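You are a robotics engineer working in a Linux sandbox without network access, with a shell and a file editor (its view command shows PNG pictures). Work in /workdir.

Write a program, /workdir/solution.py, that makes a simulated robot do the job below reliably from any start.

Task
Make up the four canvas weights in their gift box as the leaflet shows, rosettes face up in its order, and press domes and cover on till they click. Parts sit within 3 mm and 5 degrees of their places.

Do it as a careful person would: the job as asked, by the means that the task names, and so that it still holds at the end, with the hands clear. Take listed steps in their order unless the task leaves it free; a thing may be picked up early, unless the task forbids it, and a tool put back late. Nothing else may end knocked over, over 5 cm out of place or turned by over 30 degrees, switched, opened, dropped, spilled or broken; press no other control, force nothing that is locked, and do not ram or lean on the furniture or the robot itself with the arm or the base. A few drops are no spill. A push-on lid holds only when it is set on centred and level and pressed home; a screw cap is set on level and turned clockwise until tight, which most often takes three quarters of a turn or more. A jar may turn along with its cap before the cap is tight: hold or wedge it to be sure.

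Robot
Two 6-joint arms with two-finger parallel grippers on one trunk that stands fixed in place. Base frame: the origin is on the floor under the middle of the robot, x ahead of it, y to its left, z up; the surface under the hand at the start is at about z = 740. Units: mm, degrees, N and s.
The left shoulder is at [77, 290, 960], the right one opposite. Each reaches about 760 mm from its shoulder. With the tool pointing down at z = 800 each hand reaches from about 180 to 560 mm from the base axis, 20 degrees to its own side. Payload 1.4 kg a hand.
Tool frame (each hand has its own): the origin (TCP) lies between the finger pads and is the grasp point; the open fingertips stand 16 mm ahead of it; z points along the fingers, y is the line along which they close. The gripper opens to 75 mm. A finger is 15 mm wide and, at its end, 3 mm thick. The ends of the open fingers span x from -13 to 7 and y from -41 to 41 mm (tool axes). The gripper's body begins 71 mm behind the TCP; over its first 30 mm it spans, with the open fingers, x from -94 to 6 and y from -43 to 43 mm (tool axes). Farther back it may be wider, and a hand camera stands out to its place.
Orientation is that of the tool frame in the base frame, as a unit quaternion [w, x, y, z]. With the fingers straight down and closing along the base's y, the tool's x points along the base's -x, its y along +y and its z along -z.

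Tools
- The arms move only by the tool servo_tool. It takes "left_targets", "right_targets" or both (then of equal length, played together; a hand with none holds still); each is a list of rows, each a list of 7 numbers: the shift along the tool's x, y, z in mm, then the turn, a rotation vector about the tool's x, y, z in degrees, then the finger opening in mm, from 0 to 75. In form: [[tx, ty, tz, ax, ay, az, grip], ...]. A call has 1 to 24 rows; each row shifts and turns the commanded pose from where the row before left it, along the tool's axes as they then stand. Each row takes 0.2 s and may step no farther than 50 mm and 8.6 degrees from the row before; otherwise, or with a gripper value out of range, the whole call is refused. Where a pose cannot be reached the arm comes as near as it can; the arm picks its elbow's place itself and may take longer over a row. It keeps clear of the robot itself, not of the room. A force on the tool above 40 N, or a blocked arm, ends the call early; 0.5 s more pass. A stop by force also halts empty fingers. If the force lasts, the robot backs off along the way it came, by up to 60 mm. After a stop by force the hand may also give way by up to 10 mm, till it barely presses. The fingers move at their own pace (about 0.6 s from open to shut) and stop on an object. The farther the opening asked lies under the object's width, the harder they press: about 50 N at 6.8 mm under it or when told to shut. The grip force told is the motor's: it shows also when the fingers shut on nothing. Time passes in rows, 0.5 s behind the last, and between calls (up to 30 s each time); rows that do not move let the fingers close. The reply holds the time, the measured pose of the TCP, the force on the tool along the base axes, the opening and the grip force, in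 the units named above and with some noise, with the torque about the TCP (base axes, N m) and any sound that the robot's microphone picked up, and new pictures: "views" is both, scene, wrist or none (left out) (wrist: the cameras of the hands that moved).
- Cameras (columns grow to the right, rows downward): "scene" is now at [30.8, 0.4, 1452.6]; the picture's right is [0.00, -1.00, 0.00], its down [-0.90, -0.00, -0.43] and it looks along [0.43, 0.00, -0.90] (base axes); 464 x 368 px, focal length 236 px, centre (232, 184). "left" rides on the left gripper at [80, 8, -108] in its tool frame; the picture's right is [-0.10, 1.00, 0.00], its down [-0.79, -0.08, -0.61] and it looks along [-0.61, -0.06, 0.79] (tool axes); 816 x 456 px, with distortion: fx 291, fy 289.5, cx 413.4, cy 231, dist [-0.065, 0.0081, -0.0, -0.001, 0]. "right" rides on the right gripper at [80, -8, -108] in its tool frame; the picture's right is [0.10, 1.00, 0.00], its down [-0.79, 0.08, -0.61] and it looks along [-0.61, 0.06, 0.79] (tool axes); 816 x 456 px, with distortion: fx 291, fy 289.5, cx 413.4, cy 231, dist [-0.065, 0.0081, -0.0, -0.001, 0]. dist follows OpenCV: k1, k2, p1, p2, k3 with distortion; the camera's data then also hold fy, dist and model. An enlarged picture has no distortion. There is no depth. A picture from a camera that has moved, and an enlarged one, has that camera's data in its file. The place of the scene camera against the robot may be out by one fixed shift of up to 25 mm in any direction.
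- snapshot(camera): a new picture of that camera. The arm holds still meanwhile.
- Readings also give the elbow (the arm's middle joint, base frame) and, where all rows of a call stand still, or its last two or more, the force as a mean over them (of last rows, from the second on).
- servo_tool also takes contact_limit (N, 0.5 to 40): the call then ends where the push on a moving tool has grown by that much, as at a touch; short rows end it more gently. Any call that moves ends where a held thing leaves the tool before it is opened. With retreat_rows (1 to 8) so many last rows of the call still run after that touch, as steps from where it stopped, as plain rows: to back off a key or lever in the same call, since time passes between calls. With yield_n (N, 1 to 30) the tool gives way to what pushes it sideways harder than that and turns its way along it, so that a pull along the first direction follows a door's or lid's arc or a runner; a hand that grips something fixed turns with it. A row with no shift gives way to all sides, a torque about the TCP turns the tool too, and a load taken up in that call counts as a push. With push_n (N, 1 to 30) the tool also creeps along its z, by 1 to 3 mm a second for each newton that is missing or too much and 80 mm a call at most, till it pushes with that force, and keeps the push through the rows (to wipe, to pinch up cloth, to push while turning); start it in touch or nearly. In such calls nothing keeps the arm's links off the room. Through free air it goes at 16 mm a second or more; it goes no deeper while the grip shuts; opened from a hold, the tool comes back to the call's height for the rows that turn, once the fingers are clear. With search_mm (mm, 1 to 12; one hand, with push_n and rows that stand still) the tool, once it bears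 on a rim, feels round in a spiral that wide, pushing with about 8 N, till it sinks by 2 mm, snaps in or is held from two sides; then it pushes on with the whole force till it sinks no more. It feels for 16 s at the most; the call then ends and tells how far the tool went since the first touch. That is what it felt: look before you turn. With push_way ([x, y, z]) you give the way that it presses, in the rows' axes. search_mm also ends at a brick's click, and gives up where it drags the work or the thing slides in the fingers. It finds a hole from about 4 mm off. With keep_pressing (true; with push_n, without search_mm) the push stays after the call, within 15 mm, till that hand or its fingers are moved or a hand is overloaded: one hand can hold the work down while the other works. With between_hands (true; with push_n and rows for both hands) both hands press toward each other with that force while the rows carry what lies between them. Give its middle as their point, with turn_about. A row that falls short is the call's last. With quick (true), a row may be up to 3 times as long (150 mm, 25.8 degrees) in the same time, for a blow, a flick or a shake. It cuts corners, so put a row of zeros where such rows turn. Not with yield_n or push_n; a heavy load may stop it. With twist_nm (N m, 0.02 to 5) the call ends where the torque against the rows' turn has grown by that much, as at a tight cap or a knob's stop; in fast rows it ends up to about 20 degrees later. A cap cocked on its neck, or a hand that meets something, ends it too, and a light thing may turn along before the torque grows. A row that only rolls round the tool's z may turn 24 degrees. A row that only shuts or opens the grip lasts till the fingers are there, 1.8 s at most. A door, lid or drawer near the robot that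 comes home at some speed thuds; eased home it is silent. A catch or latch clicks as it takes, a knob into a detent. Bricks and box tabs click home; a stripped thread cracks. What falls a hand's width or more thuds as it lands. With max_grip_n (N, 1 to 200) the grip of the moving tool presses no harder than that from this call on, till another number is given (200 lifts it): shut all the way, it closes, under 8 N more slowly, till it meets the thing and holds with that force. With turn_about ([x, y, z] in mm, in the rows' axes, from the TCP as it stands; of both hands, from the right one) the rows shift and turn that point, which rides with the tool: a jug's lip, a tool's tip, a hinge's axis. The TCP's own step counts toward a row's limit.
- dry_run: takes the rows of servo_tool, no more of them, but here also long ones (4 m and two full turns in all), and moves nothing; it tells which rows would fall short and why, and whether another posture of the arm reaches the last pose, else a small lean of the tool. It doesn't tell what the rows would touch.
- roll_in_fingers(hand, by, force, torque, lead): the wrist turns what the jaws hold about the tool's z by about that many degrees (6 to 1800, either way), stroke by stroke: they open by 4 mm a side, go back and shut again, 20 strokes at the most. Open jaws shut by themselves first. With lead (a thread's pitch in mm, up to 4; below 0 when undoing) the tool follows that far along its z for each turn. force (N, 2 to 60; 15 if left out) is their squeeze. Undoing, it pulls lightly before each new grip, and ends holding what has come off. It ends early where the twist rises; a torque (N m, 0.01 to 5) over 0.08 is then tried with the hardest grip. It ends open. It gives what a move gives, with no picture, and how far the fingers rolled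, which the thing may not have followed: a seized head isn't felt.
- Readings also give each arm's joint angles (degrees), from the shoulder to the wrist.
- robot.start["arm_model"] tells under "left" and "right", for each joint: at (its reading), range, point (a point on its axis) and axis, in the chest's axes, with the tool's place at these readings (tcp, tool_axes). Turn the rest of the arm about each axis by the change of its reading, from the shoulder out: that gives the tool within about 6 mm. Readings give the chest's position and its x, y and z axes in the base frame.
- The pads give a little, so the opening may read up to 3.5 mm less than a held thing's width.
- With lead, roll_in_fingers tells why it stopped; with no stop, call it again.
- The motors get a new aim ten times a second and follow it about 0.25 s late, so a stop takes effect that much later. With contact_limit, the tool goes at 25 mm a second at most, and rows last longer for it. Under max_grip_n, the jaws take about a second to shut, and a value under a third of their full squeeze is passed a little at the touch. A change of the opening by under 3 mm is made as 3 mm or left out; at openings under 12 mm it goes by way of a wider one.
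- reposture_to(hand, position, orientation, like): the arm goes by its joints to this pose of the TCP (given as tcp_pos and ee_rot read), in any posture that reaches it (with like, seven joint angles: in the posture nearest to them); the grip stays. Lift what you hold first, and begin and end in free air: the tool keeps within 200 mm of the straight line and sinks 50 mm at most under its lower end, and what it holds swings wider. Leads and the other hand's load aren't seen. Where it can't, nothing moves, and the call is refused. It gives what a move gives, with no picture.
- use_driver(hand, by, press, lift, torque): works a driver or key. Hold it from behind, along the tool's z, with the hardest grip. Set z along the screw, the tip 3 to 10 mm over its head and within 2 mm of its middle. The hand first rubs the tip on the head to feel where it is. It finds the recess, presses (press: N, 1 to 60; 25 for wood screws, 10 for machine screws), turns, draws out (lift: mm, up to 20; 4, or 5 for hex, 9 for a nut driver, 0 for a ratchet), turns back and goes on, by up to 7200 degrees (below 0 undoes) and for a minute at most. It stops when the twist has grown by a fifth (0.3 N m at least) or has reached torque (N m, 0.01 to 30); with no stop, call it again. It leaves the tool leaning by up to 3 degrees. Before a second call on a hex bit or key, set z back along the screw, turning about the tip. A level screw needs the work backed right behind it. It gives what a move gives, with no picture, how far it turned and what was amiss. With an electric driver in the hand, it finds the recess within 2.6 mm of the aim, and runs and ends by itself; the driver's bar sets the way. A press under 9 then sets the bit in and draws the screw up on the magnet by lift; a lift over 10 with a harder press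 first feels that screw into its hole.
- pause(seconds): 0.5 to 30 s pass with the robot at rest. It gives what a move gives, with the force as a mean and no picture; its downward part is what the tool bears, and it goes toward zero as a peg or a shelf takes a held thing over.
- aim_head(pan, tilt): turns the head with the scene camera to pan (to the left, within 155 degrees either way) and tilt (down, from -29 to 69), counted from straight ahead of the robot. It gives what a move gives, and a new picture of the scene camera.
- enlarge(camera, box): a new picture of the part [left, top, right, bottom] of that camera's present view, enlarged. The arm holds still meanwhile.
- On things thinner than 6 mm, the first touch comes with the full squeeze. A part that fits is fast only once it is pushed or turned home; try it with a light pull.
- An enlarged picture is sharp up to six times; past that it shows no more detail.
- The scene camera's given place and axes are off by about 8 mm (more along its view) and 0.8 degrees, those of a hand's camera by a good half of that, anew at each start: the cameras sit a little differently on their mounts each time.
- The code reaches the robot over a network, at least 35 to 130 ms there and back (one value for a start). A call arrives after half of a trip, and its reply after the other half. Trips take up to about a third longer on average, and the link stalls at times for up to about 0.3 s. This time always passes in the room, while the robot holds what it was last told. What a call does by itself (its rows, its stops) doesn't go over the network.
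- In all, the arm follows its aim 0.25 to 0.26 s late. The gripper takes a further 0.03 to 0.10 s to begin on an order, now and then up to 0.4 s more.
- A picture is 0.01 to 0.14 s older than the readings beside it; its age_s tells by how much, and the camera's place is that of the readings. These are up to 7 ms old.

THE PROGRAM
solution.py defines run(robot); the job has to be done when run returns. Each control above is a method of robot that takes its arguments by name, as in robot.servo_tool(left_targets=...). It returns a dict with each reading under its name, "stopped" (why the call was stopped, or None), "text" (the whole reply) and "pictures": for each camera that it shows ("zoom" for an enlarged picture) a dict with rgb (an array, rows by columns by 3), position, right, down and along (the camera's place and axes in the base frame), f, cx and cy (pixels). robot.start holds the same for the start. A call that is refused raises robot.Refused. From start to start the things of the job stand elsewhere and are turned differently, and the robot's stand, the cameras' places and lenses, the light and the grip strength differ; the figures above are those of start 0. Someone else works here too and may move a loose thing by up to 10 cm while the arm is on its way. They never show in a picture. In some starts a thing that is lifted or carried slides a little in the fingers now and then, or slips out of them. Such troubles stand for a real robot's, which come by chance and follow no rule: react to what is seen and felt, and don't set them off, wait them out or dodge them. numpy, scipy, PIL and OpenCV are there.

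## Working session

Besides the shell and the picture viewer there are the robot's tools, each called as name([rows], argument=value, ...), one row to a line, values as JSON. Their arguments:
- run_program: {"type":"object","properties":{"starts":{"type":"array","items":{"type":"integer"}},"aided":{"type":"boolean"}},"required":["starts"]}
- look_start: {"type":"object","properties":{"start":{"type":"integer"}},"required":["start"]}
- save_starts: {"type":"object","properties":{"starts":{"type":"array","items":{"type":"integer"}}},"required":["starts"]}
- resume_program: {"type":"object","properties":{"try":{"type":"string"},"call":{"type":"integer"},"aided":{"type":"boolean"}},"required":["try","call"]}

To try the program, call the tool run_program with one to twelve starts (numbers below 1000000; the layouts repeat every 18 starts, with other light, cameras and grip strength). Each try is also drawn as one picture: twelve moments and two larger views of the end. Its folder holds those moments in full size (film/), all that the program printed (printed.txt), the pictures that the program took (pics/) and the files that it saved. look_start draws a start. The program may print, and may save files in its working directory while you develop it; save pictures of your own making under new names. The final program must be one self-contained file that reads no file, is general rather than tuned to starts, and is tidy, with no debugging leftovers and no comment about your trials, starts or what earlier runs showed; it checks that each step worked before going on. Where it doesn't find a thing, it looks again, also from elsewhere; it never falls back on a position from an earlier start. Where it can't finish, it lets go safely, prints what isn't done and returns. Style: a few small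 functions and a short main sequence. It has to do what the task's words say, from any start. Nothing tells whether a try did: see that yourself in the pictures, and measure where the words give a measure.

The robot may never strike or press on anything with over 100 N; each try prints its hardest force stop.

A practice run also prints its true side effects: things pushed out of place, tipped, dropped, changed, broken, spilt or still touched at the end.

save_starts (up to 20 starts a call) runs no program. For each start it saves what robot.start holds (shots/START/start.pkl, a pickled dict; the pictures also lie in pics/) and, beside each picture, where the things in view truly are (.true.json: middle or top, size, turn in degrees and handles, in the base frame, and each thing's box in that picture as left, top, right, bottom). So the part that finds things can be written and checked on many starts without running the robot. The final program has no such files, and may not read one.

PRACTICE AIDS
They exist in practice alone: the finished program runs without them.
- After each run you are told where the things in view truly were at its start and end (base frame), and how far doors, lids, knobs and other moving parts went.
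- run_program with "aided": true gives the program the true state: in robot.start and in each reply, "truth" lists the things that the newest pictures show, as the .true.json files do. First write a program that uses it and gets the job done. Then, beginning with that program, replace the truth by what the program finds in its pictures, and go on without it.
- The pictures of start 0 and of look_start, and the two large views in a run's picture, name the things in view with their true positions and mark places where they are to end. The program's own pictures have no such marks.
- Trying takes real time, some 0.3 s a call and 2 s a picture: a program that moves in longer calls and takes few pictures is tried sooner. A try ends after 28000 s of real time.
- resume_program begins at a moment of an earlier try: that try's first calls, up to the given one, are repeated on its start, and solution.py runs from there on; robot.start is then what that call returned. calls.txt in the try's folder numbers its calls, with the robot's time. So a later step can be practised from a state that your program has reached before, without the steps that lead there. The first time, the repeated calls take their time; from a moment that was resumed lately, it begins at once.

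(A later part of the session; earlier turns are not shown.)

```bash
cd /workdir && sed -n 560,1100p solution.py
```

```text
    def rise(self, by):
        self.glide(raised(self.tip, by), step=8)

    def park(self):
        goal = hand_pose((100, 560 * self.sign, 965), 80 * self.sign, 0)
        if norm(self.tip[:3, 3] - goal[:3, 3]) > 30:
            try:
                self.travel(goal, TABLE + 75)
            except Trouble:
                self.anchor(goal @ inv(TIP))

    # ---- seeing

    @property
    def correction(self):
        """From where the camera of this hand is said to be to where it is."""
        return self.tip @ self.mount @ inv(self.read @ TIP)

    def look(self, points=None):
        """A picture of the hand's camera, enlarged on these points."""
        if points is None:
            picture = self.robot.snapshot(camera=self.side)["pictures"][self.side]
        else:
            box = View(self.lens, self.correction @ self.read @ inv(self.first_read)).frame(points)
            picture = self.robot.enlarge(camera=self.side, box=box)["pictures"]["zoom"]
        self.read = camera_pose(picture) @ inv(camera_pose(self.lens)) @ self.first_read
        self.q = self.solve(self.read, self.q)[0]
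        return self.masked(View(picture, self.correction, self.white), FINGER_PARTS)

    def masked(self, view, parts):
        for part, side in product(parts, (-1, 1)):
            view.hide(apply(self.tip, (np.array(part) + [0, self.width / 2, 0]) * [1, side, 1]))
        return view

    def find_fingers(self):
        """Learns from the fingertips in its picture how the camera sits on the hand."""
        view = self.look(apply(self.tip, list(product((-14, 14), (-55, 55), (-25, 12)))))
        view.free[:] = 1
        fingers = finger_outline(self.width)
        seen, support = match(view, fingers, self.tip @ variations((12, 9, 14, 0, 0, 0), 1), (5, 5, 5, 0.3, 0.3, 0.5))
        if support > 0.6:
            self.mount = inv(seen) @ self.tip @ self.mount
        return support > 0.6

    def calibrate(self, sights, box, box_spread):
        """Fits joint offsets and stand so that all sights (joints, box as seen from the tips) show one level box."""
        def misses(x):
            self.offsets, self.stand = x[:6], pose(x[6:9], [*x[9:11], 0])
            found = box @ pose([*x[11:13], 0], UP * x[13])
            seen = [twist(inv(found) @ self.tip_at(q) @ T) / (1, 1, 1, 0.4, 0.25, 0.2) for q, T in sights]
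            return np.r_[np.ravel(seen), x / (0.7, 0.7, 0.7, 4, 4, 4, 8, 8, 8, 0.7, 0.7, box_spread, box_spread, 5)]
        result = least_squares(misses, np.zeros(14), loss="soft_l1", f_scale=2)
        misses(result.x)
        return box @ pose([*result.x[11:13], 0], UP * result.x[13])


def hand_points(opening):
    """Points on the outside of a hand, in the frame of its fingertips."""
    sections = ((0, -5, 5, 3), (-8, -12, 6, 4), (-16, -20, 6, 6), (-24, -27, 7, 7), (-32, -34, 7, 10), (-45, -48, 8, 18), (-60, -65, 10, 28))
    fingers = [(x, side * (opening / 2 + y), z) for z, back, front, thick in sections
               for x in np.linspace(back, front, 6) for y in (0, thick) for side in (-1, 1)]
    body = list(product((-96, -45, 12), (-55, 0, 55), (-87, -150, -240)))
    camera = CAMERA + np.array(list(product((-20, 0, 20), (-30, 0, 30), (-20, 20))))
    return np.vstack([fingers, body, camera])


def around(point, radius, below=0, above=20):
    """The corners of a block round a point."""
    return np.array(point) + list(product((-radius, radius), (-radius, radius), (-below, above)))


# ---------------------------------------------------------------- finding things

class Map(View):
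    """Views from one place, redrawn as seen straight down at a pixel a millimetre."""

    def __init__(self, views, low, high):
        x, y = np.meshgrid(np.arange(low[0], high[0]), np.arange(high[1], low[1], -1))
        self.ground = np.dstack([x, y, np.full(x.shape, TABLE)]).astype(np.float32)
        total, count = 0, 0
        for view in views:
            pixels = view.project(self.ground)
            shown = sample(view.free, pixels) > 0.99
            blurred = cv2.GaussianBlur(view.image, (0, 0), 0.35 * view.scale(self.ground.mean((0, 1))))
            total, count = total + sample(blurred, pixels) * shown[..., None], count + shown
        eye = views[0].T[:3, 3]
        super().__init__(dict(rgb=total / np.maximum(count, 1)[..., None], position=eye, right=(1, 0, 0), down=(0, -1, 0),
                              along=(0, 0, -1), f=eye[2] - TABLE, cx=eye[0] - low[0], cy=high[1] - eye[1]))
        self.free = cv2.erode(np.float32(count > 0), np.ones((5, 5)))
        self.field = edge_field(self.image, 0.8) * self.free[..., None]
        self.white = self.table_colour() if views[0].white is None else views[0].white

    def layer(self, image, z):
        """An image of this map, for things at height z."""
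        return sample(image, self.project(self.ground + np.float32(UP * z)))

    def share(self, name, inner, outer, z):
        """For each place, the share of a ring round it that has this tint."""
        r = np.hypot(*np.mgrid[-outer:outer + 1, -outer:outer + 1])
        ring = np.float32((r >= inner) & (r <= outer))
        tinted, shown = (cv2.filter2D(self.layer(mask, z), -1, ring / ring.sum(), borderType=0)
                         for mask in (self.tint(name), self.free))
        return tinted / np.maximum(shown, 0.6)

    def votes(self, shape, z=0.0, yaws=(0,), pitch=1, where=1):
        """For each place, how well the shape's edges are borne out there, and at which yaw."""
        heights = np.round(shape.points[:, 2] / 2) * 2 if np.ptp(shape.points[:, 2]) < 50 else np.round(shape.points[:, 2] / 12) * 12
        layers = {h: cv2.blur(self.layer(self.field * where, z + h), (2 * pitch - 1,) * 2)[::pitch, ::pitch] for h in set(heights)}
        reach = int(norm(shape.points[:, :2], axis=1).max() / pitch) + 2
        scores = []
        for yaw in yaws:
            spin = pose(turn=UP * yaw)
            cells = np.round(apply(spin, shape.points)[:, :2] * [1, -1] / pitch).astype(int) + reach
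            ways = doubled(apply(spin, shape.tangents)[:, 1::-1]) / len(cells)
            score = 0
            for (h, layer), part in product(layers.items(), (0, 1)):
                kernel = np.zeros((2 * reach + 1,) * 2, np.float32)
                np.add.at(kernel, tuple(cells[heights == h, ::-1].T), ways[heights == h, part])
                score = score + cv2.filter2D(layer[..., part], -1, kernel, borderType=0)
            scores.append(score)
        return [cv2.resize(np.float32(a), tuple(self.size), interpolation=cv2.INTER_NEAREST)
                for a in (np.max(scores, 0), np.array(yaws)[np.argmax(scores, 0)])]

    def peaks(self, score, least, z=0.0, yaws=None):
        """(score, pose) of each peak of a score, best first."""
        score, found = score.copy(), []
        while score.max() > least and len(found) < 8:
            row, column = np.unravel_index(score.argmax(), score.shape)
            found.append((score.max(), pose(self.ground[row, column] + UP * z, UP * (0 if yaws is None else yaws[row, column]))))
            cv2.circle(score, (int(column), int(row)), 28, 0, -1)
        return found

    def local(self, T):
        """The map's places in the frame of T."""
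        return apply(inv(level(T)), self.ground).transpose(2, 0, 1)


def find_round(chart, name, z):
    """For each place on the chart, how much it looks like a round part whose foot is z above the table."""
    if name in COLOURS:
        rim = chart.share(name, 11, 18, z + 4) - chart.share(name, 23, 27, z + 4) / 2
        return rim * np.clip(chart.share("pale", 0, 9, z + 5) * 6, 0, 1)
    if name == "shell":
        score = chart.share("purple", 0, 23, z + 12)
    elif name == "slug":
        plain = np.minimum(chart.share("grey", 0, 12, z + 12), 1 - 4 * chart.share("gold", 16, 26, z + 6))
        score = chart.votes(SLUG, z)[0] * np.clip(plain * 1.3, 0, 1)
    else:
        ring = chart.share("gold", 19, 26, z + 6) - chart.share("gold", 0, 13, z + 6) - chart.share("gold", 33, 38, z + 6)
        score = chart.votes(DOME, z)[0].clip(0) * np.clip(ring * 3, 0, 1)
    return score * (chart.share("grey", 32, 38, 0) > 0.3)


def likeness(view, name, T):
    """How much of a part's own colour the view shows where the part would be; a slug is known by what it hides."""
    tint, radius, z = {"shell": ("purple", 17, 20), "slug": ("purple", 13, 12), "dome": ("gold", 23.5, 10.5)}.get(name, (name, 17.3, 4))
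    points = apply(T, circle(radius, z)[:, :3])
    if name == "dome":
        points = points[np.argsort(norm(points - view.T[:3, 3], axis=1))[:30]]
    return abs((name == "slug") - view.tinted(tint, points))


def find_box(chart):
    """The box's pose, its long axis either way round."""
    mask = cv2.morphologyEx(chart.layer(chart.tint("navy"), 12), cv2.MORPH_OPEN, np.ones((3, 3)))
    mask = cv2.morphologyEx(np.uint8(mask > 0.5), cv2.MORPH_CLOSE, np.ones((5, 5)))
    for contour in sorted(cv2.findContours(mask, cv2.RETR_EXTERNAL, cv2.CHAIN_APPROX_SIMPLE)[0], key=cv2.contourArea)[::-1]:
        (column, row), (length, width), angle = cv2.minAreaRect(contour)
        if 205 < max(length, width) < 270 and 45 < min(length, width) < 85:
            return pose(chart.ground[int(row), int(column)], UP * (-angle if length > width else 90 - angle))
    return None


# ---------------------------------------------------------------- what lies on the table

# grip, leeway: height of the fingertips above the foot and how far it may be out; seat: height of the foot in the box;
# rim: how far above its seat the foot meets the part below it; floor: where the fingertips would meet that part;
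# play: how far off centre it may be let go; proud, lean: how far it may seem to stand up and lean when it is in;
# least: lowest score that counts as a find.
Kind = namedtuple("Kind", "shape count radius height grip leeway seat rim floor play proud lean least")
KINDS = {"cover": Kind(COVER, 1, 30, COVER_SIZE[2], 45, 2, 8, 8, 16, 0.8, 10, 4.5, 0.38),
         **dict.fromkeys(COLOURS, Kind(DISC, 1, 18.5, 6, -1.5, 0.8, 26, 4, 30.6, 0.8, 3.6, 4.5, 0.7)),
         "shell": Kind(SHELL, 4, 24, 20, 4.5, 1.5, 10, 6, 16, 0.8, 2, 4.5, 0.75),
         "dome": Kind(DOME, 4, 24, 18.5, 2.5, 1.2, 26, 4, 27, 0.8, 3, 4.5, 0.45),
         "slug": Kind(SLUG, 4, 15, 12, 3.5, 1.2, 14, 11, 30, 0.45, 4, 9, 0.25)}
Plan = namedtuple("Plan", "cost arm tilt azimuth")
TILTS = (0, 10, -12, 20, -24, 28, -32, 35, 41)
DROP = 1.8
STAND = 14.0
GRIP = 20
CARRY = TABLE + 62


class Part:
    def __init__(self, name, T):
        self.name, self.kind, self.T = name, KINDS[name], T

    def askew(self):
        return lean_of(self.T) > 6

    def beside(self, points, frame=np.eye(4)):
        """How far these points lie outside its outline, and how far above its top."""
        X = apply(inv(frame @ self.T), points)
        half, radius = (np.array(COVER_SIZE[:2]) / 2, 0) if self.name == "cover" else (0, self.kind.radius)
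        return norm(np.maximum(abs(X[..., :2]) - half, 0), axis=-1) - radius, X[..., 2] - self.kind.height


class Table:
    """Where the box, the leaflet and the loose parts are, what is in the box, and where a part was sought in vain."""

    def __init__(self, robot):
        self.robot = robot
        self.head = self.correction = self.box = self.box_seen = self.leaflet = self.chart = None
        self.loose, self.placed, self.blanks, self.vacated = [], [], [], []

    def aim_head(self, tilt):
        self.head, self.correction = View(self.robot.aim_head(pan=0, tilt=tilt)["pictures"]["scene"]), np.eye(4)

    def head_pictures(self):
        tiles = [np.array([x, y, TABLE]) + list(product((-165, 165), (-150, 150), (0, 20)))
                 for x in (310, 610) for y in (-405, -135, 135, 405)]
        return [self.robot.enlarge(camera="scene", box=self.head.frame(tile))["pictures"]["zoom"] for tile in tiles]

    def head_view(self, arm=None):
        """The head camera's picture of the box and what is above it, its pose set right by the box that it shows.
        With no arm in the way, the box is sought afresh."""
        if arm is None:
            self.box_seen = inv(self.correction) @ self.box
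        corners = apply(self.box_seen, list(product((-135, 135), (-47, 47), (0, 85))))
        picture = self.robot.enlarge(camera="scene", box=self.head.frame(corners))["pictures"]["zoom"]
        view = View(picture, self.box @ inv(self.box_seen))
        if arm:
            arm.masked(view, FINGER_PARTS + BODY_PARTS)
        poses = self.box @ variations((9, 9, 0, 0, 0, 2), (1, 1, 1, 1, 1, 0.5))
        T, support = match(view, self.assembly(), poses, (5, 5, 0.1 if arm else 2, 0.1, 0.1, 1), count=2)
        if support > 0.4:
            self.box_seen, view.T = self.box_seen @ inv(self.box) @ T, self.box @ inv(T) @ view.T
        return view

    def elbow_in_sight(self, arm, goal):
        """How far the elbow of an arm at goal juts into the head camera's view of the box."""
        elbow, eye = arm.chain(arm.joints_for(goal, arm.guess(goal))[0])[1][2], self.head.T[:3, 3]
        sight = self.box[:3, 3] - eye
        return max(0, 140 - norm(np.cross(elbow - eye, sight)) / norm(sight))

    def head_chart(self, pictures):
        return Map([View(picture, self.correction) for picture in pictures], (150, -550), (790, 550))

    def assembly(self):
        """The box with all that is in it, as one shape."""
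        return joined([(BOX, np.eye(4))] + [(part.kind.shape, part.T) for part in self.placed])

    def track_box(self, view, others=()):
        """Brings the box's pose up to date from a view in which it lies near where it was."""
        shape, spread = self.assembly(), (3, 3, 2, 0.4, 0.4, 1)
        T, support = match(view, shape, self.box @ variations((4, 4, 3, 0, 0, 1), 1), spread, others, count=2)
        if support < 0.6:
            poses = T @ variations((12, 12, 3.6, 0, 0, 4), (1.2, 1.2, 1.2, 1, 1, 1))
            T, support = match(view, shape, poses, spread, others, 1.2)
        if support < 0.45:
            raise Trouble("the box is not where it was")
        self.box = T

    def track_shell(self, view, pocket, others):
        """Measures where the shell stands in its pocket, in which it has some play."""
        shell = self.shell_in(pocket)
        if shell:
            others = [*others, *((part.kind.shape, self.box @ part.T) for part in self.placed if part is not shell)]
            T, support = fit(view, SHELL, self.box @ shell.T, (1, 1, 0.2, 0.2, 0.2, 0.01), others, (1.2, 0.8, 0.5))
            shift = (inv(self.box) @ T)[:2, 3] - (pocket, 0)
            if support > 0.55 and norm(shift) < 2.5:
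                shell.T[:2, 3] = shift + (pocket, 0)

    def find_leaflet(self, chart):
        """The leaflet stands behind the box and is lighter than the table in front of it. It may be beyond the chart."""
        score, yaws = chart.votes(LEAFLET, 0, np.arange(-30, 31, 2), 2)
        self.leaflet = None
        for _, T in chart.peaks(score * (chart.ground[..., 0] > self.box[0, 3] + 60), 0.3, 0, yaws)[:1]:
            bare, front, sheet = (apply(T, path([(x, -200, 0), (x, 200, 0)])[:, :3]) for x in (-16, -6, 6))
            if chart.tinted("grey", bare) > 0.25 and chart.lightness(sheet, 50) > 1.2 * chart.lightness(front, 80):
                self.leaflet = T

    def off_leaflet(self, chart):
        if self.leaflet is None:
            return chart.free
        x, y, _ = chart.local(self.leaflet)
        return chart.free * ((x < -5) | (abs(y) > 225 + x / 3))

    def find_parts(self, chart, names=KINDS):
        """The missing parts that the chart shows outside the box."""
        x, y, _ = chart.local(self.box)
        vacant, found = self.off_leaflet(chart) * ((abs(x) > 118) | (abs(y) > 30)), []
        for name in filter(self.missing, names):
            z, yaws = STAND * (name in COLOURS), None
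            if name == "cover":
                score, yaws = chart.votes(COVER, 0, np.arange(0, 180, 3), 2, cv2.erode(vacant, np.ones((15, 15)))[..., None])
            else:
                score = find_round(chart, name, z) * vacant
                for part in self.loose + found:
                    score *= part.beside(chart.ground)[0] > 8
            found += [Part(name, T) for _, T in chart.peaks(score, KINDS[name].least, z, yaws)[:self.missing(name)]]
        return found

    def clearance(self, points, without=()):
        """How far these points keep from the things on the table."""
        X = apply(inv(self.box), points)
        spaces = [(norm(np.maximum(abs(X[:, :2]) - (118, 30), 0), axis=1), X[:, 2] - 16)]
        spaces += [part.beside(points, self.box) for part in self.placed if part not in without]
        spaces += [part.beside(points) for part in self.loose if part not in without]
        gaps = [np.maximum(outside, 2 * above + 8).min() for outside, above in spaces]
        if self.leaflet is not None:
            x, y, z = apply(inv(self.leaflet), points).T
            gaps.append(np.maximum(0.4 * z - x, abs(y) - 225).min() - 5)
        return min(gaps)

    def cost(self, arm, goal, opening, without=()):
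        """How awkward it is for the arm to come down to goal with its fingers so wide."""
        points = apply(goal, hand_points(opening))
        gap = self.clearance(points, without)
        if gap < 3 or points[-45:, 2].min() < TABLE + 15:
            return np.inf
        cost = arm.strain(goal) + 0.5 * max(0, 14 - gap)
        return cost if cost == np.inf or arm.strain(raised(goal, CARRY + 5 - goal[2, 3])) < np.inf else np.inf

    def opening(self, kind, foot):
        return min(75, 2 * kind.radius + (9 if self.on_box(foot) else 18))

    def grip_at(self, arm, tilt, kind, T, without=()):
        """The easiest way for an arm at this tilt to have its fingers round a part at T; if it leans, they close across the lean."""
        foot = T[:3, 3]
        hosts = [part for part in self.placed if norm((self.box @ part.T)[:2, 3] - foot[:2]) < 15]
        bearing = azimuth_of(foot - arm.pivots[0])
        rolls = (-108, *range(-90, 91, 15), 108)
        if lean_of(T) > 6:
            rolls = [(azimuth_of(T[:3, 2]) - bearing + turn + 180) % 360 - 180 for turn in (-15, 0, 15, 165, 180, 195)]
        cost, roll = min((self.cost(arm, hand_pose(foot + UP * kind.grip, bearing + roll, tilt), self.opening(kind, foot),
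                                    [*without, *hosts]), roll) for roll in rolls)
        return Plan(cost, arm, tilt, bearing + roll)

    def on_box(self, point):
        return (abs(apply(inv(self.box), point)[:2]) < (125, 40)).all()

    def plan(self, arms, part, foot=None, relay=np.inf):
        """The easiest grip of a part with which it can be carried to foot. One that takes it part of the way costs relay more."""
        best = Plan(np.inf, None, 0, 0)
        for tilt, arm in product(TILTS, arms):
            if best.cost < 0.1 * abs(tilt):
                break
            plan = self.grip_at(arm, tilt, part.kind, part.T, [part])
            cost = plan.cost + 0.1 * abs(tilt)
            if cost < best.cost and foot is not None:
                cost += min(relay, self.grip_at(arm, tilt, part.kind, pose(foot), [part]).cost)
            if cost < best.cost:
                best = plan._replace(cost=cost)
        return best

    def access(self, arms, part):
        """The easiest way to bring a hand over a part in the box; the hand that is there already is preferred."""
        arms = sorted(arms, key=lambda arm: norm(arm.tip[:3, 3] - self.box[:3, 3]))
        plan = self.plan(arms[:1], part)
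        if plan.cost > 6:
            other = self.plan(arms[1:], part)
            plan = other if other.cost + 6 < plan.cost else plan
        if plan.arm is None:
            raise Trouble("the box is out of reach")
        return plan

    def free_spots(self):
        """Bare places on the table, nearest to the box first."""
        bare = self.chart.share("grey", 0, 45, 0)
        spots = [np.array([x, y, TABLE]) for x, y in product(range(240, 541, 30), range(-300, 301, 30))]
        spots = [spot for spot in spots if sample(bare, self.chart.project(spot)[None, None]) > 0.95] + self.vacated
        spots = [spot for spot in spots if self.clearance(spot[None]) > 42]
        return sorted(spots, key=lambda spot: norm(spot - self.box[:3, 3]))

    def seat(self, name, pocket):
        """Where a part belongs, in the frame of the box: in the pocket, or on the shell that stands in it."""
        shell = self.shell_in(pocket)
        return pose((*(shell.T[:2, 3] if shell else (pocket, 0)), KINDS[name].seat))

    def cover_seat(self):
        return self.box @ pose(UP * KINDS["cover"].seat)

    def over_seat(self, name, pocket):
        """Where the foot of a part first meets its seat."""
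        return (self.box @ self.seat(name, pocket))[:3, 3] + UP * KINDS[name].rim

    def shell_in(self, pocket):
        return next((part for part in self.placed if part.name == "shell" and abs(part.T[0, 3] - pocket) < 10), None)

    def lying(self, name):
        return [part for part in self.loose if part.name == name]

    def missing(self, name):
        """How many parts of this name are neither known to lie loose nor in their places."""
        return max(0, KINDS[name].count - sum(part.name == name for part in self.loose + self.placed))

# ---------------------------------------------------------------- getting ready

def box_on_chart(chart, shape, before=np.eye(4)):
    """The box's pose on a chart of the head camera, the same way round as before, or None."""
    box = find_box(chart)
    if box is None:
        return None
    box = box @ pose(turn=UP * 180 * (box[:3, 0] @ before[:3, 0] < 0))
    poses = box @ variations((24, 24, 30, 0, 0, 2), (1.5, 1.5, 10, 1, 1, 1))
    return match(chart, shape, poses, (10, 10, 15, 0.5, 0.5, 2), step=2, count=1, reaches=(3, 2, 2, 2))[0]


def box_shift(before, after):
    return norm(apply(after, BOX.points) - apply(before, BOX.points), axis=1).max()


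def colour_order(chart, box):
    """The colours of the dots in the pockets, which are those of the leaflet's rosettes."""
    shares = [{colour: chart.tinted(colour, apply(box, circle(7, 10, x)[:, :3])) for colour in COLOURS} for x in POCKETS]
    return max(permutations(COLOURS), key=lambda order: sum(share[colour] for share, colour in zip(shares, order)))


def box_by_dots(view, box, order):
    """The box's pose from its coloured dots, in a view that may be some degrees out."""
    chart = Map([view], box[:2, 3] - 190, box[:2, 3] + 190)
    dots, pixels = [], []
    for colour, x in zip(order, POCKETS):
        for _, T in chart.peaks(chart.share(colour, 0, 12, 10) * (chart.share("navy", 17, 26, 12) > 0.4), 0.55, 10)[:1]:
            dots.append((x, 0, 10))
            pixels.append(view.project(T[:3, 3]))
    if len(dots) < 3:
        return None

    def misses(x):
        return np.r_[(view.project(apply(box @ pose(x[:3], x[3:]), dots)) - pixels).ravel() / 3, x / (15, 15, 15, 2.5, 2.5, 2.5)]
    x = least_squares(misses, np.zeros(6), loss="soft_l1").x
    return box @ pose(x[:3], x[3:])


def lookout(arm, table, point, roll, tilt):
    """A pose well above the table from which the hand's camera faces the point, or None."""
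    azimuth = azimuth_of(point - arm.pivots[0]) + roll
    for distance in (230, 280, 330):
        T = hand_pose((0, 0, 0), azimuth, tilt)
        T[:3, 3] = point + 35 * heading(azimuth) - apply(T, CAMERA + distance * np.array([-0.61, 0, 0.79]))
        T[2, 3] = max(T[2, 3], TABLE + 75)
        if arm.strain(T) < 6 and table.clearance(apply(T, hand_points(75))) > 30:
            return T
    return None


def calibrate(arm, table, order, trust):
    """Looks at the box from several sides to learn the errors of the arm's readings."""
    sights, fingers = [], False
    for roll, tilt in ((0, 10), (45, 0), (25, 25), (-25, 25), (-45, 0), (0, -10), (20, 5), (-20, 5)):
        goal = lookout(arm, table, table.box[:3, 3], roll, tilt)
        if goal is None or fingers and len(sights) > 5:
            continue
        arm.travel(goal, TABLE + 75)
        fingers = fingers or arm.find_fingers()
        view = arm.look(apply(table.box, list(product((-160, 160), (-70, 70), (0, 16)))))
        arm.white = view.table_colour() if arm.white is None else arm.white
        box = box_by_dots(view, table.box, order) if fingers else None
        if box is None:
            continue
        poses = box @ variations((3, 3, 9, 4, 0, 0), (1.5, 1.5, 1.5, 2, 1, 1))
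        box, support = match(view, BOX, poses, (20, 20, 20, 4, 4, 4), step=1.5, reaches=(3, 2, 1.5, 1, 0.7, 0.5))
        if support > 0.6:
            sights.append((arm.q, inv(arm.tip) @ box))
            table.box = arm.calibrate(sights, table.box, trust)
    return len(sights) > 2


def locate(table, arm, part, reach):
    """Measures a loose part that lies within reach of where it is thought to be. False if it is not there."""
    shape, others = part.kind.shape, [(table.assembly(), table.box)]
    if part.name == "cover":
        view = arm.look(apply(part.T, COVER_BLOCK))
        poses = part.T @ variations((reach, reach, 3, 0, 0, reach / 3), (1, 1, 1, 1, 1, 0.5))
        part.T, support = match(view, shape, poses, (3, 3, 2, 0.5, 0.3, 1))
        return support > 0.42
    view = arm.look(around(part.T[:3, 3], part.kind.radius + reach + 8))
    lean, T, support = 3 if part.askew() else 0.3, part.T, 0
    for drop in (0, STAND / 2, STAND) if part.name in COLOURS and reach > 5 else (0,):
        if support < 0.75:
            poses = raised(part.T, -drop) @ variations((reach, reach, min(reach, 4), 0, 0, 0), 1)
            T, support = best_of([(T, support), match(view, shape, poses, (3, 3, 1.5, lean, lean, 0.01), others)])
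    looks = likeness(view, part.name, T)
    if support + 0.2 * looks > 0.65:
        part.T = T if part.askew() else level(T)
    return support + 0.2 * looks > 0.65


class Job:
    def __init__(self, robot):
        self.arms = [Arm(robot, side) for side in ("left", "right")]
        self.table = Table(robot)
        self.order = self.load = self.heard = self.brought = None

    def use(self, arm):
        """Takes every other arm out of the way."""
        for other in self.arms:
            if other is not arm:
                other.park()
        return arm

    def get_ready(self):
        """Finds the box, reads its order of colours, calibrates the arms and maps the table."""
        table = self.table
        self.use(None)
        for tilt in (60, 60, 55, 65, 60):
            table.aim_head(tilt)
            chart = table.head_chart(table.head_pictures())
            before = box_on_chart(chart, BOX)
            if before is None:
                continue
            self.order, table.box = colour_order(chart, before), level(before, TABLE)
            table.find_leaflet(chart)
            arms = sorted(self.arms, key=lambda arm: norm(arm.pivots[0, :2] - before[:2, 3]))
            done = all(calibrate(self.use(arm), table, self.order, trust) for arm, trust in zip(arms, (30, 0.5)))
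            self.use(None)
            pictures = table.head_pictures()
            seen = box_on_chart(table.head_chart(pictures), BOX, before)
            if done and seen is not None and box_shift(before, seen) < 3:
                table.correction = level(table.box) @ inv(level(seen))
                return self.map_table(table.head_chart(pictures))
        raise Trouble("the cameras do not make out the box")

    def map_table(self, chart):
        table = self.table
        table.chart, table.loose, table.vacated = chart, [], []
        table.find_leaflet(chart)
        table.loose = [part for part in table.find_parts(chart) if sum(norm(part.T[:2, 3] - blank) < 20 for blank in table.blanks) < 2]
        table.head_view()

    def survey(self):
        """Maps the table anew with the arms out of the way."""
        table = self.table
        self.use(None)
        chart = table.head_chart(table.head_pictures())
        seen = box_on_chart(chart, table.assembly(), table.box)
        if seen is not None and box_shift(table.box, seen) > 5:
            table.box = level(seen, TABLE)
        self.map_table(chart)
```

```bash
cd /workdir && sed -n 1100,1669p solution.py
```

```text
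        self.map_table(chart)

    def account_for(self, name):
        if self.table.missing(name):
            self.survey()

    def search(self, name):
        """The loose parts of this name. If none is known, the hands' cameras look over the table for one."""
        table = self.table
        for arm, (x, y) in product(self.arms, ((330, 20), (300, 300), (560, 350), (580, 60))):
            point = np.array([x, y * arm.sign, TABLE])
            goal = None if table.lying(name) else lookout(arm, table, point, 0, 10)
            if goal is not None:
                self.use(arm).travel(goal, TABLE + 75)
                chart = Map([arm.look()], point[:2] - 220, point[:2] + 220)
                table.loose += [part for part in table.find_parts(chart, [name])
                                if locate(table, arm, part, 12) and not table.on_box(part.T[:3, 3])]
        if not table.lying(name):
            raise Trouble(f"no {name} part is in sight")
        return table.lying(name)

    def find_again(self, arm, part, reach):
        """Measures a loose part anew."""
        if not locate(self.table, arm, part, reach):
            self.doubt(part, "is not where it was")

    def doubt(self, part, reason):
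        """Gives up this go at a part. A place that has failed twice is left off the map."""
        self.table.blanks.append(part.T[:2, 3])
        raise Trouble(f"the {part.name} part {reason}")

    def free_hands(self):
        """Opens fingers that have shut on nothing or lost their part. False while a part is carried."""
        if self.load and self.load.in_fingers():
            return False
        self.load = None
        for arm in self.arms:
            if arm.opening == 0:
                arm.release()
        return True

    def persist(self, rounds, step, *details):
        """Repeats a step until it reports that its part is home. After trouble it takes stock as soon as the hands are free."""
        troubles, unsure, self.heard, self.brought = [], False, self.snaps(), False
        for _ in range(rounds):
            try:
                if self.free_hands() and unsure:
                    self.survey()
                    unsure = False
                if step(self, *details):
                    return
            except (Trouble, self.table.robot.Refused) as error:
                troubles, unsure = [*troubles, str(error)], True
                for arm in self.arms:
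                    arm.shunned.append(arm.tip)
        raise Trouble("; ".join(dict.fromkeys(troubles)) or "a part does not get into its place")

    def snaps(self):
        return sum(arm.snaps for arm in self.arms)

    def lift(self, arm, part, holder):
        """Shuts the fingers on a part and lifts it a little."""
        arm.anchor(arm.read)
        arm.grip(0, GRIP)
        load = holder(arm, part)
        load.check()
        self.load = load
        self.table.loose.remove(part)
        if part.name not in COLOURS:
            self.table.vacated.append(np.r_[part.T[:2, 3], TABLE])
        arm.glide(raised(arm.tip, 15), step=5)
        load.check()

    def let_go(self):
        arm, self.load = self.load.arm, None
        arm.release()


# ---------------------------------------------------------------- holding and pressing

class Load:
    """A round part between the fingers; held is its pose in the frame of the fingertips."""

    def __init__(self, arm, part):
        self.arm, self.part, self.tries = arm, part, 0
        T = inv(arm.tip) @ part.T
        self.held = pose(T[:3, 3] * (1, 0, 1), (0, np.degrees(np.arctan2(T[0, 2], T[2, 2])), 0))

    @property
    def T(self):
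        return self.arm.tip @ self.held

    @property
    def tilt(self):
        """The tilt of the hand at which the part is level."""
        return np.degrees(np.arctan2(self.held[2, 0], -self.held[2, 2]))

    def hand(self, T):
        """The pose of the fingertips that puts the part at T."""
        return T @ inv(self.held)

    def overhang(self):
        """How far the fingertips reach below the part's foot."""
        return -apply(inv(self.held), [(-6, 0, 0), (6, 0, 0)])[:, 2].min()

    def shapes(self):
        return [(self.part.kind.shape, self.T)]

    def in_fingers(self):
        return abs(self.arm.width + 1 - 2 * self.part.kind.radius) < 3.5

    def check(self):
        if not self.in_fingers():
            raise Trouble(f"the {self.part.name} part is not in the fingers")

    def measure(self, view=None):
        """Measures how the part sits between the fingers."""
        self.check()
        shape = self.part.kind.shape
        view = view or self.arm.look(around(self.T[:3, 3], 40, 10, 25))
        best = (self.T, 0.0)
        for reach in ((3, 1, 4, 0, 6, 0), (14, 0, 14, 0, 42, 0)):
            if best[1] < 0.7:
                poses = self.T @ variations(reach, (1, 1, 1, 1, 3, 1))
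                best = best_of([best, match(view, shape, poses, (2, 0.4, 2, 0.4, 3, 0.01), count=5)])
        if best[1] < 0.4:
            raise Trouble(f"the {self.part.name} part cannot be made out in the fingers")
        self.held = inv(self.arm.tip) @ best[0]


def touch(arm, goal):
    """Sets the fingertips lightly on something."""
    arm.anchor(arm.read)
    arm.grip(12)
    arm.settle(raised(goal, 6), (1.5, 2.5))
    arm.lean_on([raised(goal, 3), goal, goal], 4)


def rub(arm, goal, way):
    """Slides what lies under the fingertips along this way."""
    touch(arm, goal)
    arm.lean_on([pose(way * share) @ goal for share in (0.3, 0.6, 0.9, 1.2, 1.4, 1.4)], 4)
    arm.rise(20)


def draw_back(arm, goal):
    """Eases a push and lifts the fingertips off."""
    arm.lean_on([goal] * 2, 2)
    arm.glide(raised(goal, 25), step=8)


def press_home(arm, goal):
    """Presses on a part harder and harder until it clicks. False if it does not."""
    snaps = arm.snaps
    touch(arm, goal)
    for force in range(8, 33, 3):
        if arm.snaps == snaps:
            arm.lean_on([goal] * 3, force)
    draw_back(arm, goal)
    return arm.snaps > snaps


def rock(arm, goal, way):
    """Sets shut fingers on the high edge of a wedged part and draws it along this way until it rocks upright."""
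    arm.grip(0, 10)
    arm.settle(raised(goal, 5), (1.5, 2))
    arm.settle(raised(goal, 1), (0.8, 1))
    arm.lean_on([goal] * 2, 4)
    first = arm.tip
    for aside in (1, 2, 3, 3.5, 4, 4.5, 5, 5.5, 6):
        if norm((arm.tip - first)[:3, 3]) < 6.5:
            arm.lean_on([goal] * 2, 6, aside * way)
    draw_back(arm, goal)


# ---------------------------------------------------------------- shells, slugs, discs and domes

def install(job, name, pocket):
    """One go at getting a round part into its place. True once it is seen to sit there."""
    table = job.table
    if not job.load:
        if (job.brought or table.missing(name)) and confirm(job, name, pocket):
            table.placed.append(Part(name, table.seat(name, pocket)))
            return True
        fetch(job, name, pocket)
    return deliver(job, pocket)


def fetch(job, name, pocket):
    """Picks up a part of this name: one that has gone astray on the box, else the one that lies toward the pocket."""
    table, goal = job.table, job.table.over_seat(name, pocket)
    parts = sorted(job.search(name), key=lambda part: part.T[1, 3])
    parts = [part for part in parts if table.on_box(part.T[:3, 3])] or parts
    rank = sum(table.over_seat(name, x)[1] < goal[1] for x in POCKETS if x > pocket)
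    part = parts[min(rank, len(parts) - 1)]
    plan = table.plan(job.arms, part, goal, relay=15)
    if plan.arm is None:
        job.doubt(part, "is out of reach")
    pick(job, plan, part)


def pick(job, plan, part):
    """Grips a part and lifts it."""
    table, arm, kind = job.table, job.use(plan.arm), part.kind

    def hand(height):
        return hand_pose(part.T[:3, 3] + UP * height, plan.azimuth, plan.tilt)
    on_box = table.on_box(part.T[:3, 3])
    floor = table.box[2, 3] + kind.floor if on_box else TABLE
    dip = 5.5 * np.sin(np.radians(abs(plan.tilt)))
    grip = max(kind.grip + dip / 2, floor + 0.5 + dip - part.T[2, 3])
    arm.opening = table.opening(kind, part.T[:3, 3])
    arm.travel(hand(kind.height + 20), CARRY)
    job.find_again(arm, part, 5 if on_box else 18)
    arm.settle(hand(kind.height + 6), (3, 3))
    for _ in range(3):
        arm.settle(hand(grip), (1.5, kind.leeway))
        job.find_again(arm, part, 3)
        miss = (arm.tip - hand(grip))[:3, 3]
        if norm(miss[:2]) < 2.5 and abs(miss[2]) < kind.leeway + 0.4:
            break
    if norm(miss[:2]) > 4 or abs(miss[2]) > kind.leeway + 1.2:
        raise Trouble(f"the fingers do not get round the {part.name} part")
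    job.lift(arm, part, Load)
    job.load.measure()


def deliver(job, pocket):
    """Lets the carried part into its seat, or sets it down where it can be gripped better."""
    load, table = job.load, job.table
    part, kind, arm = load.part, load.part.kind, job.use(load.arm)
    plan = table.grip_at(arm, load.tilt, kind, pose(table.over_seat(part.name, pocket)))
    load.tries += 1
    if plan.cost > 15 or load.tries > 2 or load.overhang() > 6:
        return set_down(job, table.over_seat(part.name, pocket))

    def place(height):
        """The pose of the part at this height over the rim of its seat, or as low as the fingertips allow."""
        lowest = kind.floor + 1 + load.overhang() - kind.seat - kind.rim
        return pose(table.over_seat(part.name, pocket) + UP * max(height, lowest), UP * plan.azimuth)
    job.brought = True
    arm.travel(load.hand(place(18)), CARRY)
    for attempt in range(9):
        view = arm.look(around(place(0)[:3, 3], 50, 15, 25))
        load.measure(view)
        table.track_box(view, load.shapes())
        table.track_shell(view, pocket, load.shapes())
        miss = (load.T - place(DROP))[:3, 3]
        fingers_in_shell = part.name == "slug" and miss[2] < -0.7 - 0.1 * attempt
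        if norm(miss[:2]) < kind.play + 0.1 * attempt and miss[2] < 0.6 + 0.2 * attempt and not fingers_in_shell:
            return job.let_go()
        if not arm.settle(load.hand(place(DROP)), (kind.play - 0.1, 0.8), [load.held[:3, 3]]):
            arm.rise(7)
    raise Trouble(f"the {part.name} part does not come to rest over its seat")


def set_down(job, goal=None):
    """Puts the carried part on a bare place from which it can be brought to goal."""
    load, table, options = job.load, job.table, []
    tilt = np.clip(load.tilt, min(TILTS), max(TILTS))
    for spot in table.free_spots():
        plan = table.grip_at(load.arm, tilt, load.part.kind, pose(spot))
        if plan.cost < np.inf:
            onward = 0 if goal is None else table.plan(job.arms, Part(load.part.name, pose(spot)), goal).cost
            options.append((plan.cost + min(onward, 50), *spot, plan.azimuth))
        if options and (min(options)[0] < 2 or len(options) > 10):
            break
    if not options:
        raise Trouble(f"there is no room to set the {load.part.name} part down")
    _, *spot, azimuth = min(options)
    hand = hand_pose(spot, azimuth, tilt)
    hand[:3, 3] += spot - (hand @ load.held)[:3, 3]
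    lowest = apply(hand, [*apply(load.held, load.part.kind.shape.points), (-6, 0, 0), (6, 0, 0)])[:, 2].min()
    hand = raised(hand, TABLE + 1 - lowest)
    load.arm.travel(raised(hand, 12), CARRY)
    load.arm.settle(hand, (3, 1.2))
    load.check()
    table.loose.append(Part(load.part.name, pose(spot)))
    job.let_go()


def confirm(job, name, pocket):
    """Sees to it that a part lying at its seat sits home in it. False if there is none, or if it has to be gripped anew."""
    table, kind = job.table, KINDS[name]
    plan = table.access(job.arms, Part(name, pose(table.over_seat(name, pocket))))
    arm = job.use(plan.arm)

    def hand(T, height=0):
        return hand_pose(apply(T, UP * kind.height) + UP * height, plan.azimuth, plan.tilt)
    for attempt in range(4):
        arm.opening = 75
        above = hand(table.box @ table.seat(name, pocket), 24)
        arm.travel(above, above[2, 3] if norm(arm.tip[:2, 3] - above[:2, 3]) < 20 else CARRY)
        T = inspect(table, arm, name, pocket)
        if T is None:
            job.account_for(name)
            return False
        seat = table.box @ table.seat(name, pocket)
        astray = inv(seat) @ T
        if name == "dome" and job.snaps() > job.heard:
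            return True
        way = heading(azimuth_of((seat - T)[:3, 3]))
        if norm(astray[:2, 3]) < 2.5 and astray[2, 3] < kind.proud and lean_of(astray) < kind.lean:
            if name != "dome" or press_home(arm, hand(T)):
                return True
        elif attempt == 3 or norm(astray[:2, 3]) > 6:
            break
        elif name == "slug" and attempt > 0 and lean_of(astray) > kind.lean:
            uphill = -heading(azimuth_of(T[:3, 2]))
            rock(arm, pose(11.5 * uphill) @ hand(T, 4.5) @ pose((-4.5 * np.sign(plan.tilt), 0, 0)), uphill)
        else:
            rub(arm, pose(-19 * way * (name == "shell")) @ hand(T), way * (3 + norm(astray[:2, 3])))
    if name == "slug" and astray[2, 3] < 8:
        raise Trouble("a slug is wedged in its shell")
    table.loose.append(Part(name, T))
    return False


def inspect(table, arm, name, pocket):
    """The pose of the part that lies in or by this seat, or None."""
    view = arm.look(around(table.over_seat(name, pocket), 50, 15, 25))
    table.track_box(view, [(KINDS[name].shape, table.box @ table.seat(name, pocket))])
    return part_at_seat(view, name, table.box @ table.seat(name, pocket), [(table.assembly(), table.box)])


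def part_at_seat(view, name, seat, others):
    """The pose of a part of this name that the view shows in the seat, else caught on its rim, else near it; or None."""
    shape, rim, spread = KINDS[name].shape, KINDS[name].rim, (2, 2, 2, 4, 4, 0.01)
    above = raised(seat, 0.75 * rim)
    caught = above @ variations((8, 8, 0.6 * rim, 12, 12, 0), (1, 1, 0.2 * rim, 6, 6, 1))
    if name == "slug":
        shape, spread = SLUG_FACE, (0.7, 0.7, 0.5, 3, 3, 0.01)
        caught = np.array([seat @ pose(11 * UP, 19 * heading(azimuth)) @ pose(-6 * UP) for azimuth in range(0, 360, 5)])
    best = (0.0, None)
    for poses, step, doubt, enough in ((seat @ variations((1, 1, 0, 0, 0, 0), 1), 1, 0, 2), (caught, 1, 0.07, 1.75),
                                       (above @ variations((18, 18, 6, 32, 32, 0), (1.5, 1.5, 2, 8, 8, 1)), 1.5, 0.14, 1.45)):
        if best[0] > enough:
            break
        T, support = match(view, shape, poses, spread, others, step, 6 if doubt else 1)
        looks = likeness(view, name, T)
        if support + looks - doubt > best[0] and support > 0.45 and looks > 0.5:
            best = (support + looks - doubt, T)
    return best[1]


# ---------------------------------------------------------------- the cover

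COVER_CARRY = 54
# The cover's way down: its height over the seat; then its shift along and across and its pitch and roll toward the leading corner.
ABOVE, OVER_DOMES, OVER_RIM = (46, 0, 0, 0, 0), (28, 0, 0, 1, 2), (17, 2.5, 1.7, 2.5, 3.5)
HOOKED, SNUG, SEATED = (12, 2.5, 1.7, 2.5, 3.5), (11, -2.5, -1.5, 2.5, 3.5), (0, 0, 0, 0, 0)
SWING_DOWN = ((6, -2.5, -0.7, 2.5, 0), (0, -2.5, 0, 2.5, 0), (-3, -1, 0, 0, 0))


class CoverLoad(Load):
    """The cover between the fingers. If they lean sideways, it keeps its pose unless it turns square to them."""

    def __init__(self, arm, part):
        super().__init__(arm, part)
        self.square, self.held = self.held, inv(arm.tip) @ part.T

    def in_fingers(self):
        return 56 < self.arm.width < 70

    def carry(self, T):
        """Brings the cover to T without letting either of its ends hang lower on the way."""
        self.arm.travel(self.hand(T), T[2, 3], apply(self.held, COVER_ENDS))

    def measure(self, views, search=False):
        self.check()
        if self.arm.width < 60.5 and abs(self.held[1, 2]) > 0.08:
            self.held = self.square
        best = fit(views, COVER, self.T, (2, 1, 1, 1, 1, 0.5), reaches=(2, 1.5, 1, 0.7, 0.5))
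        if search or best[1] < 0.5:
            poses = self.T @ variations((14, 2, 6, 0, 5, 0), (1, 2, 1.5, 1, 0.5, 1))
            best = best_of([best, match(views, COVER, poses, (2, 1, 2, 1, 1, 0.5))])
        if best[1] < 0.35:
            raise Trouble("the cover cannot be made out in the fingers")
        self.held = inv(self.arm.tip) @ best[0]


def cover_grips():
    """(awkwardness, pose of the fingertips on the cover) for grips across it, easiest first."""
    grips = []
    for along, tilt, side in product((0, -20, 20, -40, 40), (0, 10, -10, 20, -20, 30), (0, 7, -7, 14, -14, 20, -20)):
        drop = 30 * abs(np.sin(np.radians(side)))
        reach = drop + 18 - 0.45 * abs(side)
        middle = -np.tan(np.radians(side)) * (reach + drop) / 2
        grip = pose((along, 0, COVER_SIZE[2]), (side, 0, 0)) @ pose((0, middle, -reach), (0, 180 - tilt, 0))
        sight = apply(inv(grip), COVER_ENDS[1]) - CAMERA
        far_end_hidden = sight[2] < -0.6 * sight[0]
        grips.append((abs(along) / 15 + abs(tilt) / 10 + (side / 7) ** 2 + 6 * far_end_hidden, grip))
    return sorted(grips, key=lambda grip: grip[0])


def cover_way(table, arm, cover, grip):
    """(cost, turn) of the easier way round in which the cover, held by this grip, is brought down on the box."""
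    def cost(T):
        swing = abs(azimuth_of((inv(cover) @ T)[:3, 0]))
        strain = arm.strain(T @ grip) + arm.strain(raised(T, COVER_CARRY) @ grip) + 0.02 * swing
        return strain if strain == np.inf else strain + 0.1 * table.elbow_in_sight(arm, T @ grip)
    return min((cost(table.cover_seat() @ pose(turn=UP * turn)), turn) for turn in (0, 180))


def plan_cover(job, part):
    """(cost, arm, the cover's pose either way round, grip) of the easiest way to carry the cover to the box."""
    best = (np.inf, None, None, None)
    for (awkward, grip), arm, turn in product(cover_grips(), job.arms, (0, 180)):
        if awkward > best[0]:
            break
        T = part.T @ pose(turn=UP * turn)
        cost = awkward + job.table.cost(arm, T @ grip, 75, [part])
        if cost < best[0]:
            best = min(best, (cost + cover_way(job.table, arm, T, grip)[0], arm, T, grip), key=lambda plan: plan[0])
    return best


def close_box(job):
    """One go at getting the cover on. True once it is seen on the box and has clicked."""
    if not job.load:
        if job.table.missing("cover") and confirm_cover(job):
            return True
        fetch_cover(job)
    return deliver_cover(job)


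def fetch_cover(job):
    """Grips the cover and lifts it."""
    table, part = job.table, job.search("cover")[0]
    _, arm, T, grip = plan_cover(job, part)
    if arm is None:
        job.doubt(part, "is out of reach")
    job.use(None)
    table.head_view()
    part.T, arm.opening, above = T, 75, T @ grip @ pose(-50 * UP)
    arm.travel(above, max(above[2, 3], TABLE + 75))
    job.find_again(arm, part, 12)
    for back, within in ((30, (1.5, 3)), (0, (1.5, 2))):
        arm.settle(part.T @ grip @ pose(-back * UP), within)
        job.find_again(arm, part, 3)
    miss = twist(inv(part.T @ grip) @ arm.tip)
    if (abs(miss[:3]) > (15, 5, 5)).any():
        raise Trouble("the fingers do not get round the cover")
    job.lift(arm, part, CoverLoad)


def deliver_cover(job):
    """Brings the cover down on the box, trying one corner after another, and lets go."""
    load = job.load
    cost, turn = cover_way(job.table, job.use(load.arm), load.part.T, inv(load.held))
    load.tries += 1
    if cost == np.inf or load.tries > 1:
        return put_back(job)
    for corner in ((1, 1), (-1, -1), (1, -1), (-1, 1)):
        if hook_on(job.table, load, turn, *corner) or job.snaps() > job.heard:
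            return job.let_go()
    raise Trouble("the cover does not go down on the box")


def hook_on(table, load, turn, end, side):
    """Lowers the cover over the domes, hooks a corner over the rim of the box, draws it snug and swings the rest down.
    True if it is then seen to be down."""
    arm = load.arm

    def place(stage):
        height, along, across, pitch, roll = stage
        return table.cover_seat() @ pose(turn=UP * turn) @ pose((end * along, side * across, height), (-side * roll, end * pitch, 0))

    def miss(stage):
        """How far the cover's ends are seen to be from where they should be."""
        view = arm.look(apply(load.T, COVER_BLOCK))
        table.track_box(view)
        load.measure([view, table.head_view(arm)], search=stage == ABOVE)
        return apply(load.T, COVER_ENDS) - apply(place(stage), COVER_ENDS)

    def move(stage, within=1):
        arm.settle(load.hand(place(stage)), (within, within), apply(load.held, COVER_ENDS))
        return miss(stage)

    def centre(stage, within):
        for attempt in range(1, 5):
            off = move(stage, within)
            if norm(off[:, :2], axis=1).max() < within + 0.4 * attempt:
                break
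        return norm(off[:, :2], axis=1).max() < 4 and off[:, 2].mean() < 5
    load.carry(raised(place(SEATED), COVER_CARRY))
    if not (centre(ABOVE, 2) and centre(OVER_DOMES, 1.5) and centre(OVER_RIM, 1)):
        return False
    move(HOOKED)
    move(SNUG)
    arm.glide(*(load.hand(place(stage)) for stage in SWING_DOWN), step=2)
    return miss(SEATED)[:, 2].max() < 6


def put_back(job):
    """Returns the cover to where it was picked up."""
    load, arm = job.load, job.load.arm
    load.carry(raised(load.part.T, COVER_CARRY + 8))
    arm.settle(load.hand(raised(load.part.T, 1)), (2, 1.5))
    load.check()
    job.table.loose.append(load.part)
    job.let_go()


def confirm_cover(job):
    """Presses home a cover that sits on the box. False if there is none, or if it has to be gripped anew."""
    table = job.table
    for along in (0, -70, 70):
        plan = table.access(job.arms, Part("cover", table.cover_seat() @ pose((along, 0, 0))))
        arm = job.use(plan.arm)

        def hand(height):
            return hand_pose(apply(table.cover_seat(), (along, 0, COVER_SIZE[2] + height)), plan.azimuth, plan.tilt)
        arm.opening = 75
        arm.travel(hand(40), hand(40)[2, 3])
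        T = cover_on_box(table, arm)
        if T is None:
            job.account_for("cover")
            return False
        if job.snaps() > job.heard:
            return True
        miss = apply(T, COVER_ENDS) - apply(table.cover_seat(), COVER_ENDS)
        if norm(miss[:, :2], axis=1).max() > 8 or miss[:, 2].max() > KINDS["cover"].proud:
            break
        if press_home(arm, hand(1)):
            return True
    table.loose.append(Part("cover", T))
    return False


def cover_on_box(table, arm):
    """The pose of a cover that lies on the box, or None."""
    view, best = arm.look(apply(table.cover_seat(), COVER_BLOCK)), (None, 0.45)
    table.track_box(view)
    for height, reach, step, doubt in ((1, (0,) * 6, 1, 0), (4, (8, 8, 6, 8, 2, 2), (2, 1.5, 2, 4, 1, 1), 0.1),
                                       (20, (24, 24, 18, 0, 8, 8), (4, 3, 6, 1, 4, 2), 0.12)):
        if best[1] < 0.65:
            poses = raised(table.cover_seat(), height) @ variations(reach, step)
            T, support = match(view, COVER, poses, (3, 3, 3, 4, 2, 1), step=np.max(step) / 2, reaches=(2.5, 1.5, 1, 0.7, 0.5))
            top = fit(view, COVER_TOP, T, (2, 2, 2, 2, 1, 1))[1]
            best = best_of([best, (T, (support - doubt) * (top > 0.58))])
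    return best[0]


# ---------------------------------------------------------------- the job

def finish(job):
    """Sets down what is still in the fingers and takes the hands away."""
    for _ in range(2):
        try:
            if job.load and job.load.in_fingers():
                (put_back if job.load.part.name == "cover" else set_down)(job)
            return job.use(None)
        except (Trouble, job.table.robot.Refused) as trouble:
            print("While clearing the hands:", trouble)


def run(robot):
    job, stages = Job(robot), ["shells", "slugs", "discs", "domes", "cover"]
    try:
        job.get_ready()
        for names in (["shell"] * 4, ["slug"] * 4, job.order, ["dome"] * 4):
            for name, pocket in zip(names, POCKETS):
                job.persist(14, install, name, pocket)
            stages.pop(0)
        job.persist(9, close_box)
        print("The box is made up and closed.")
    except (Trouble, robot.Refused) as trouble:
        print(f"Not done: {', '.join(stages)} ({trouble}).")
    finish(job)
```

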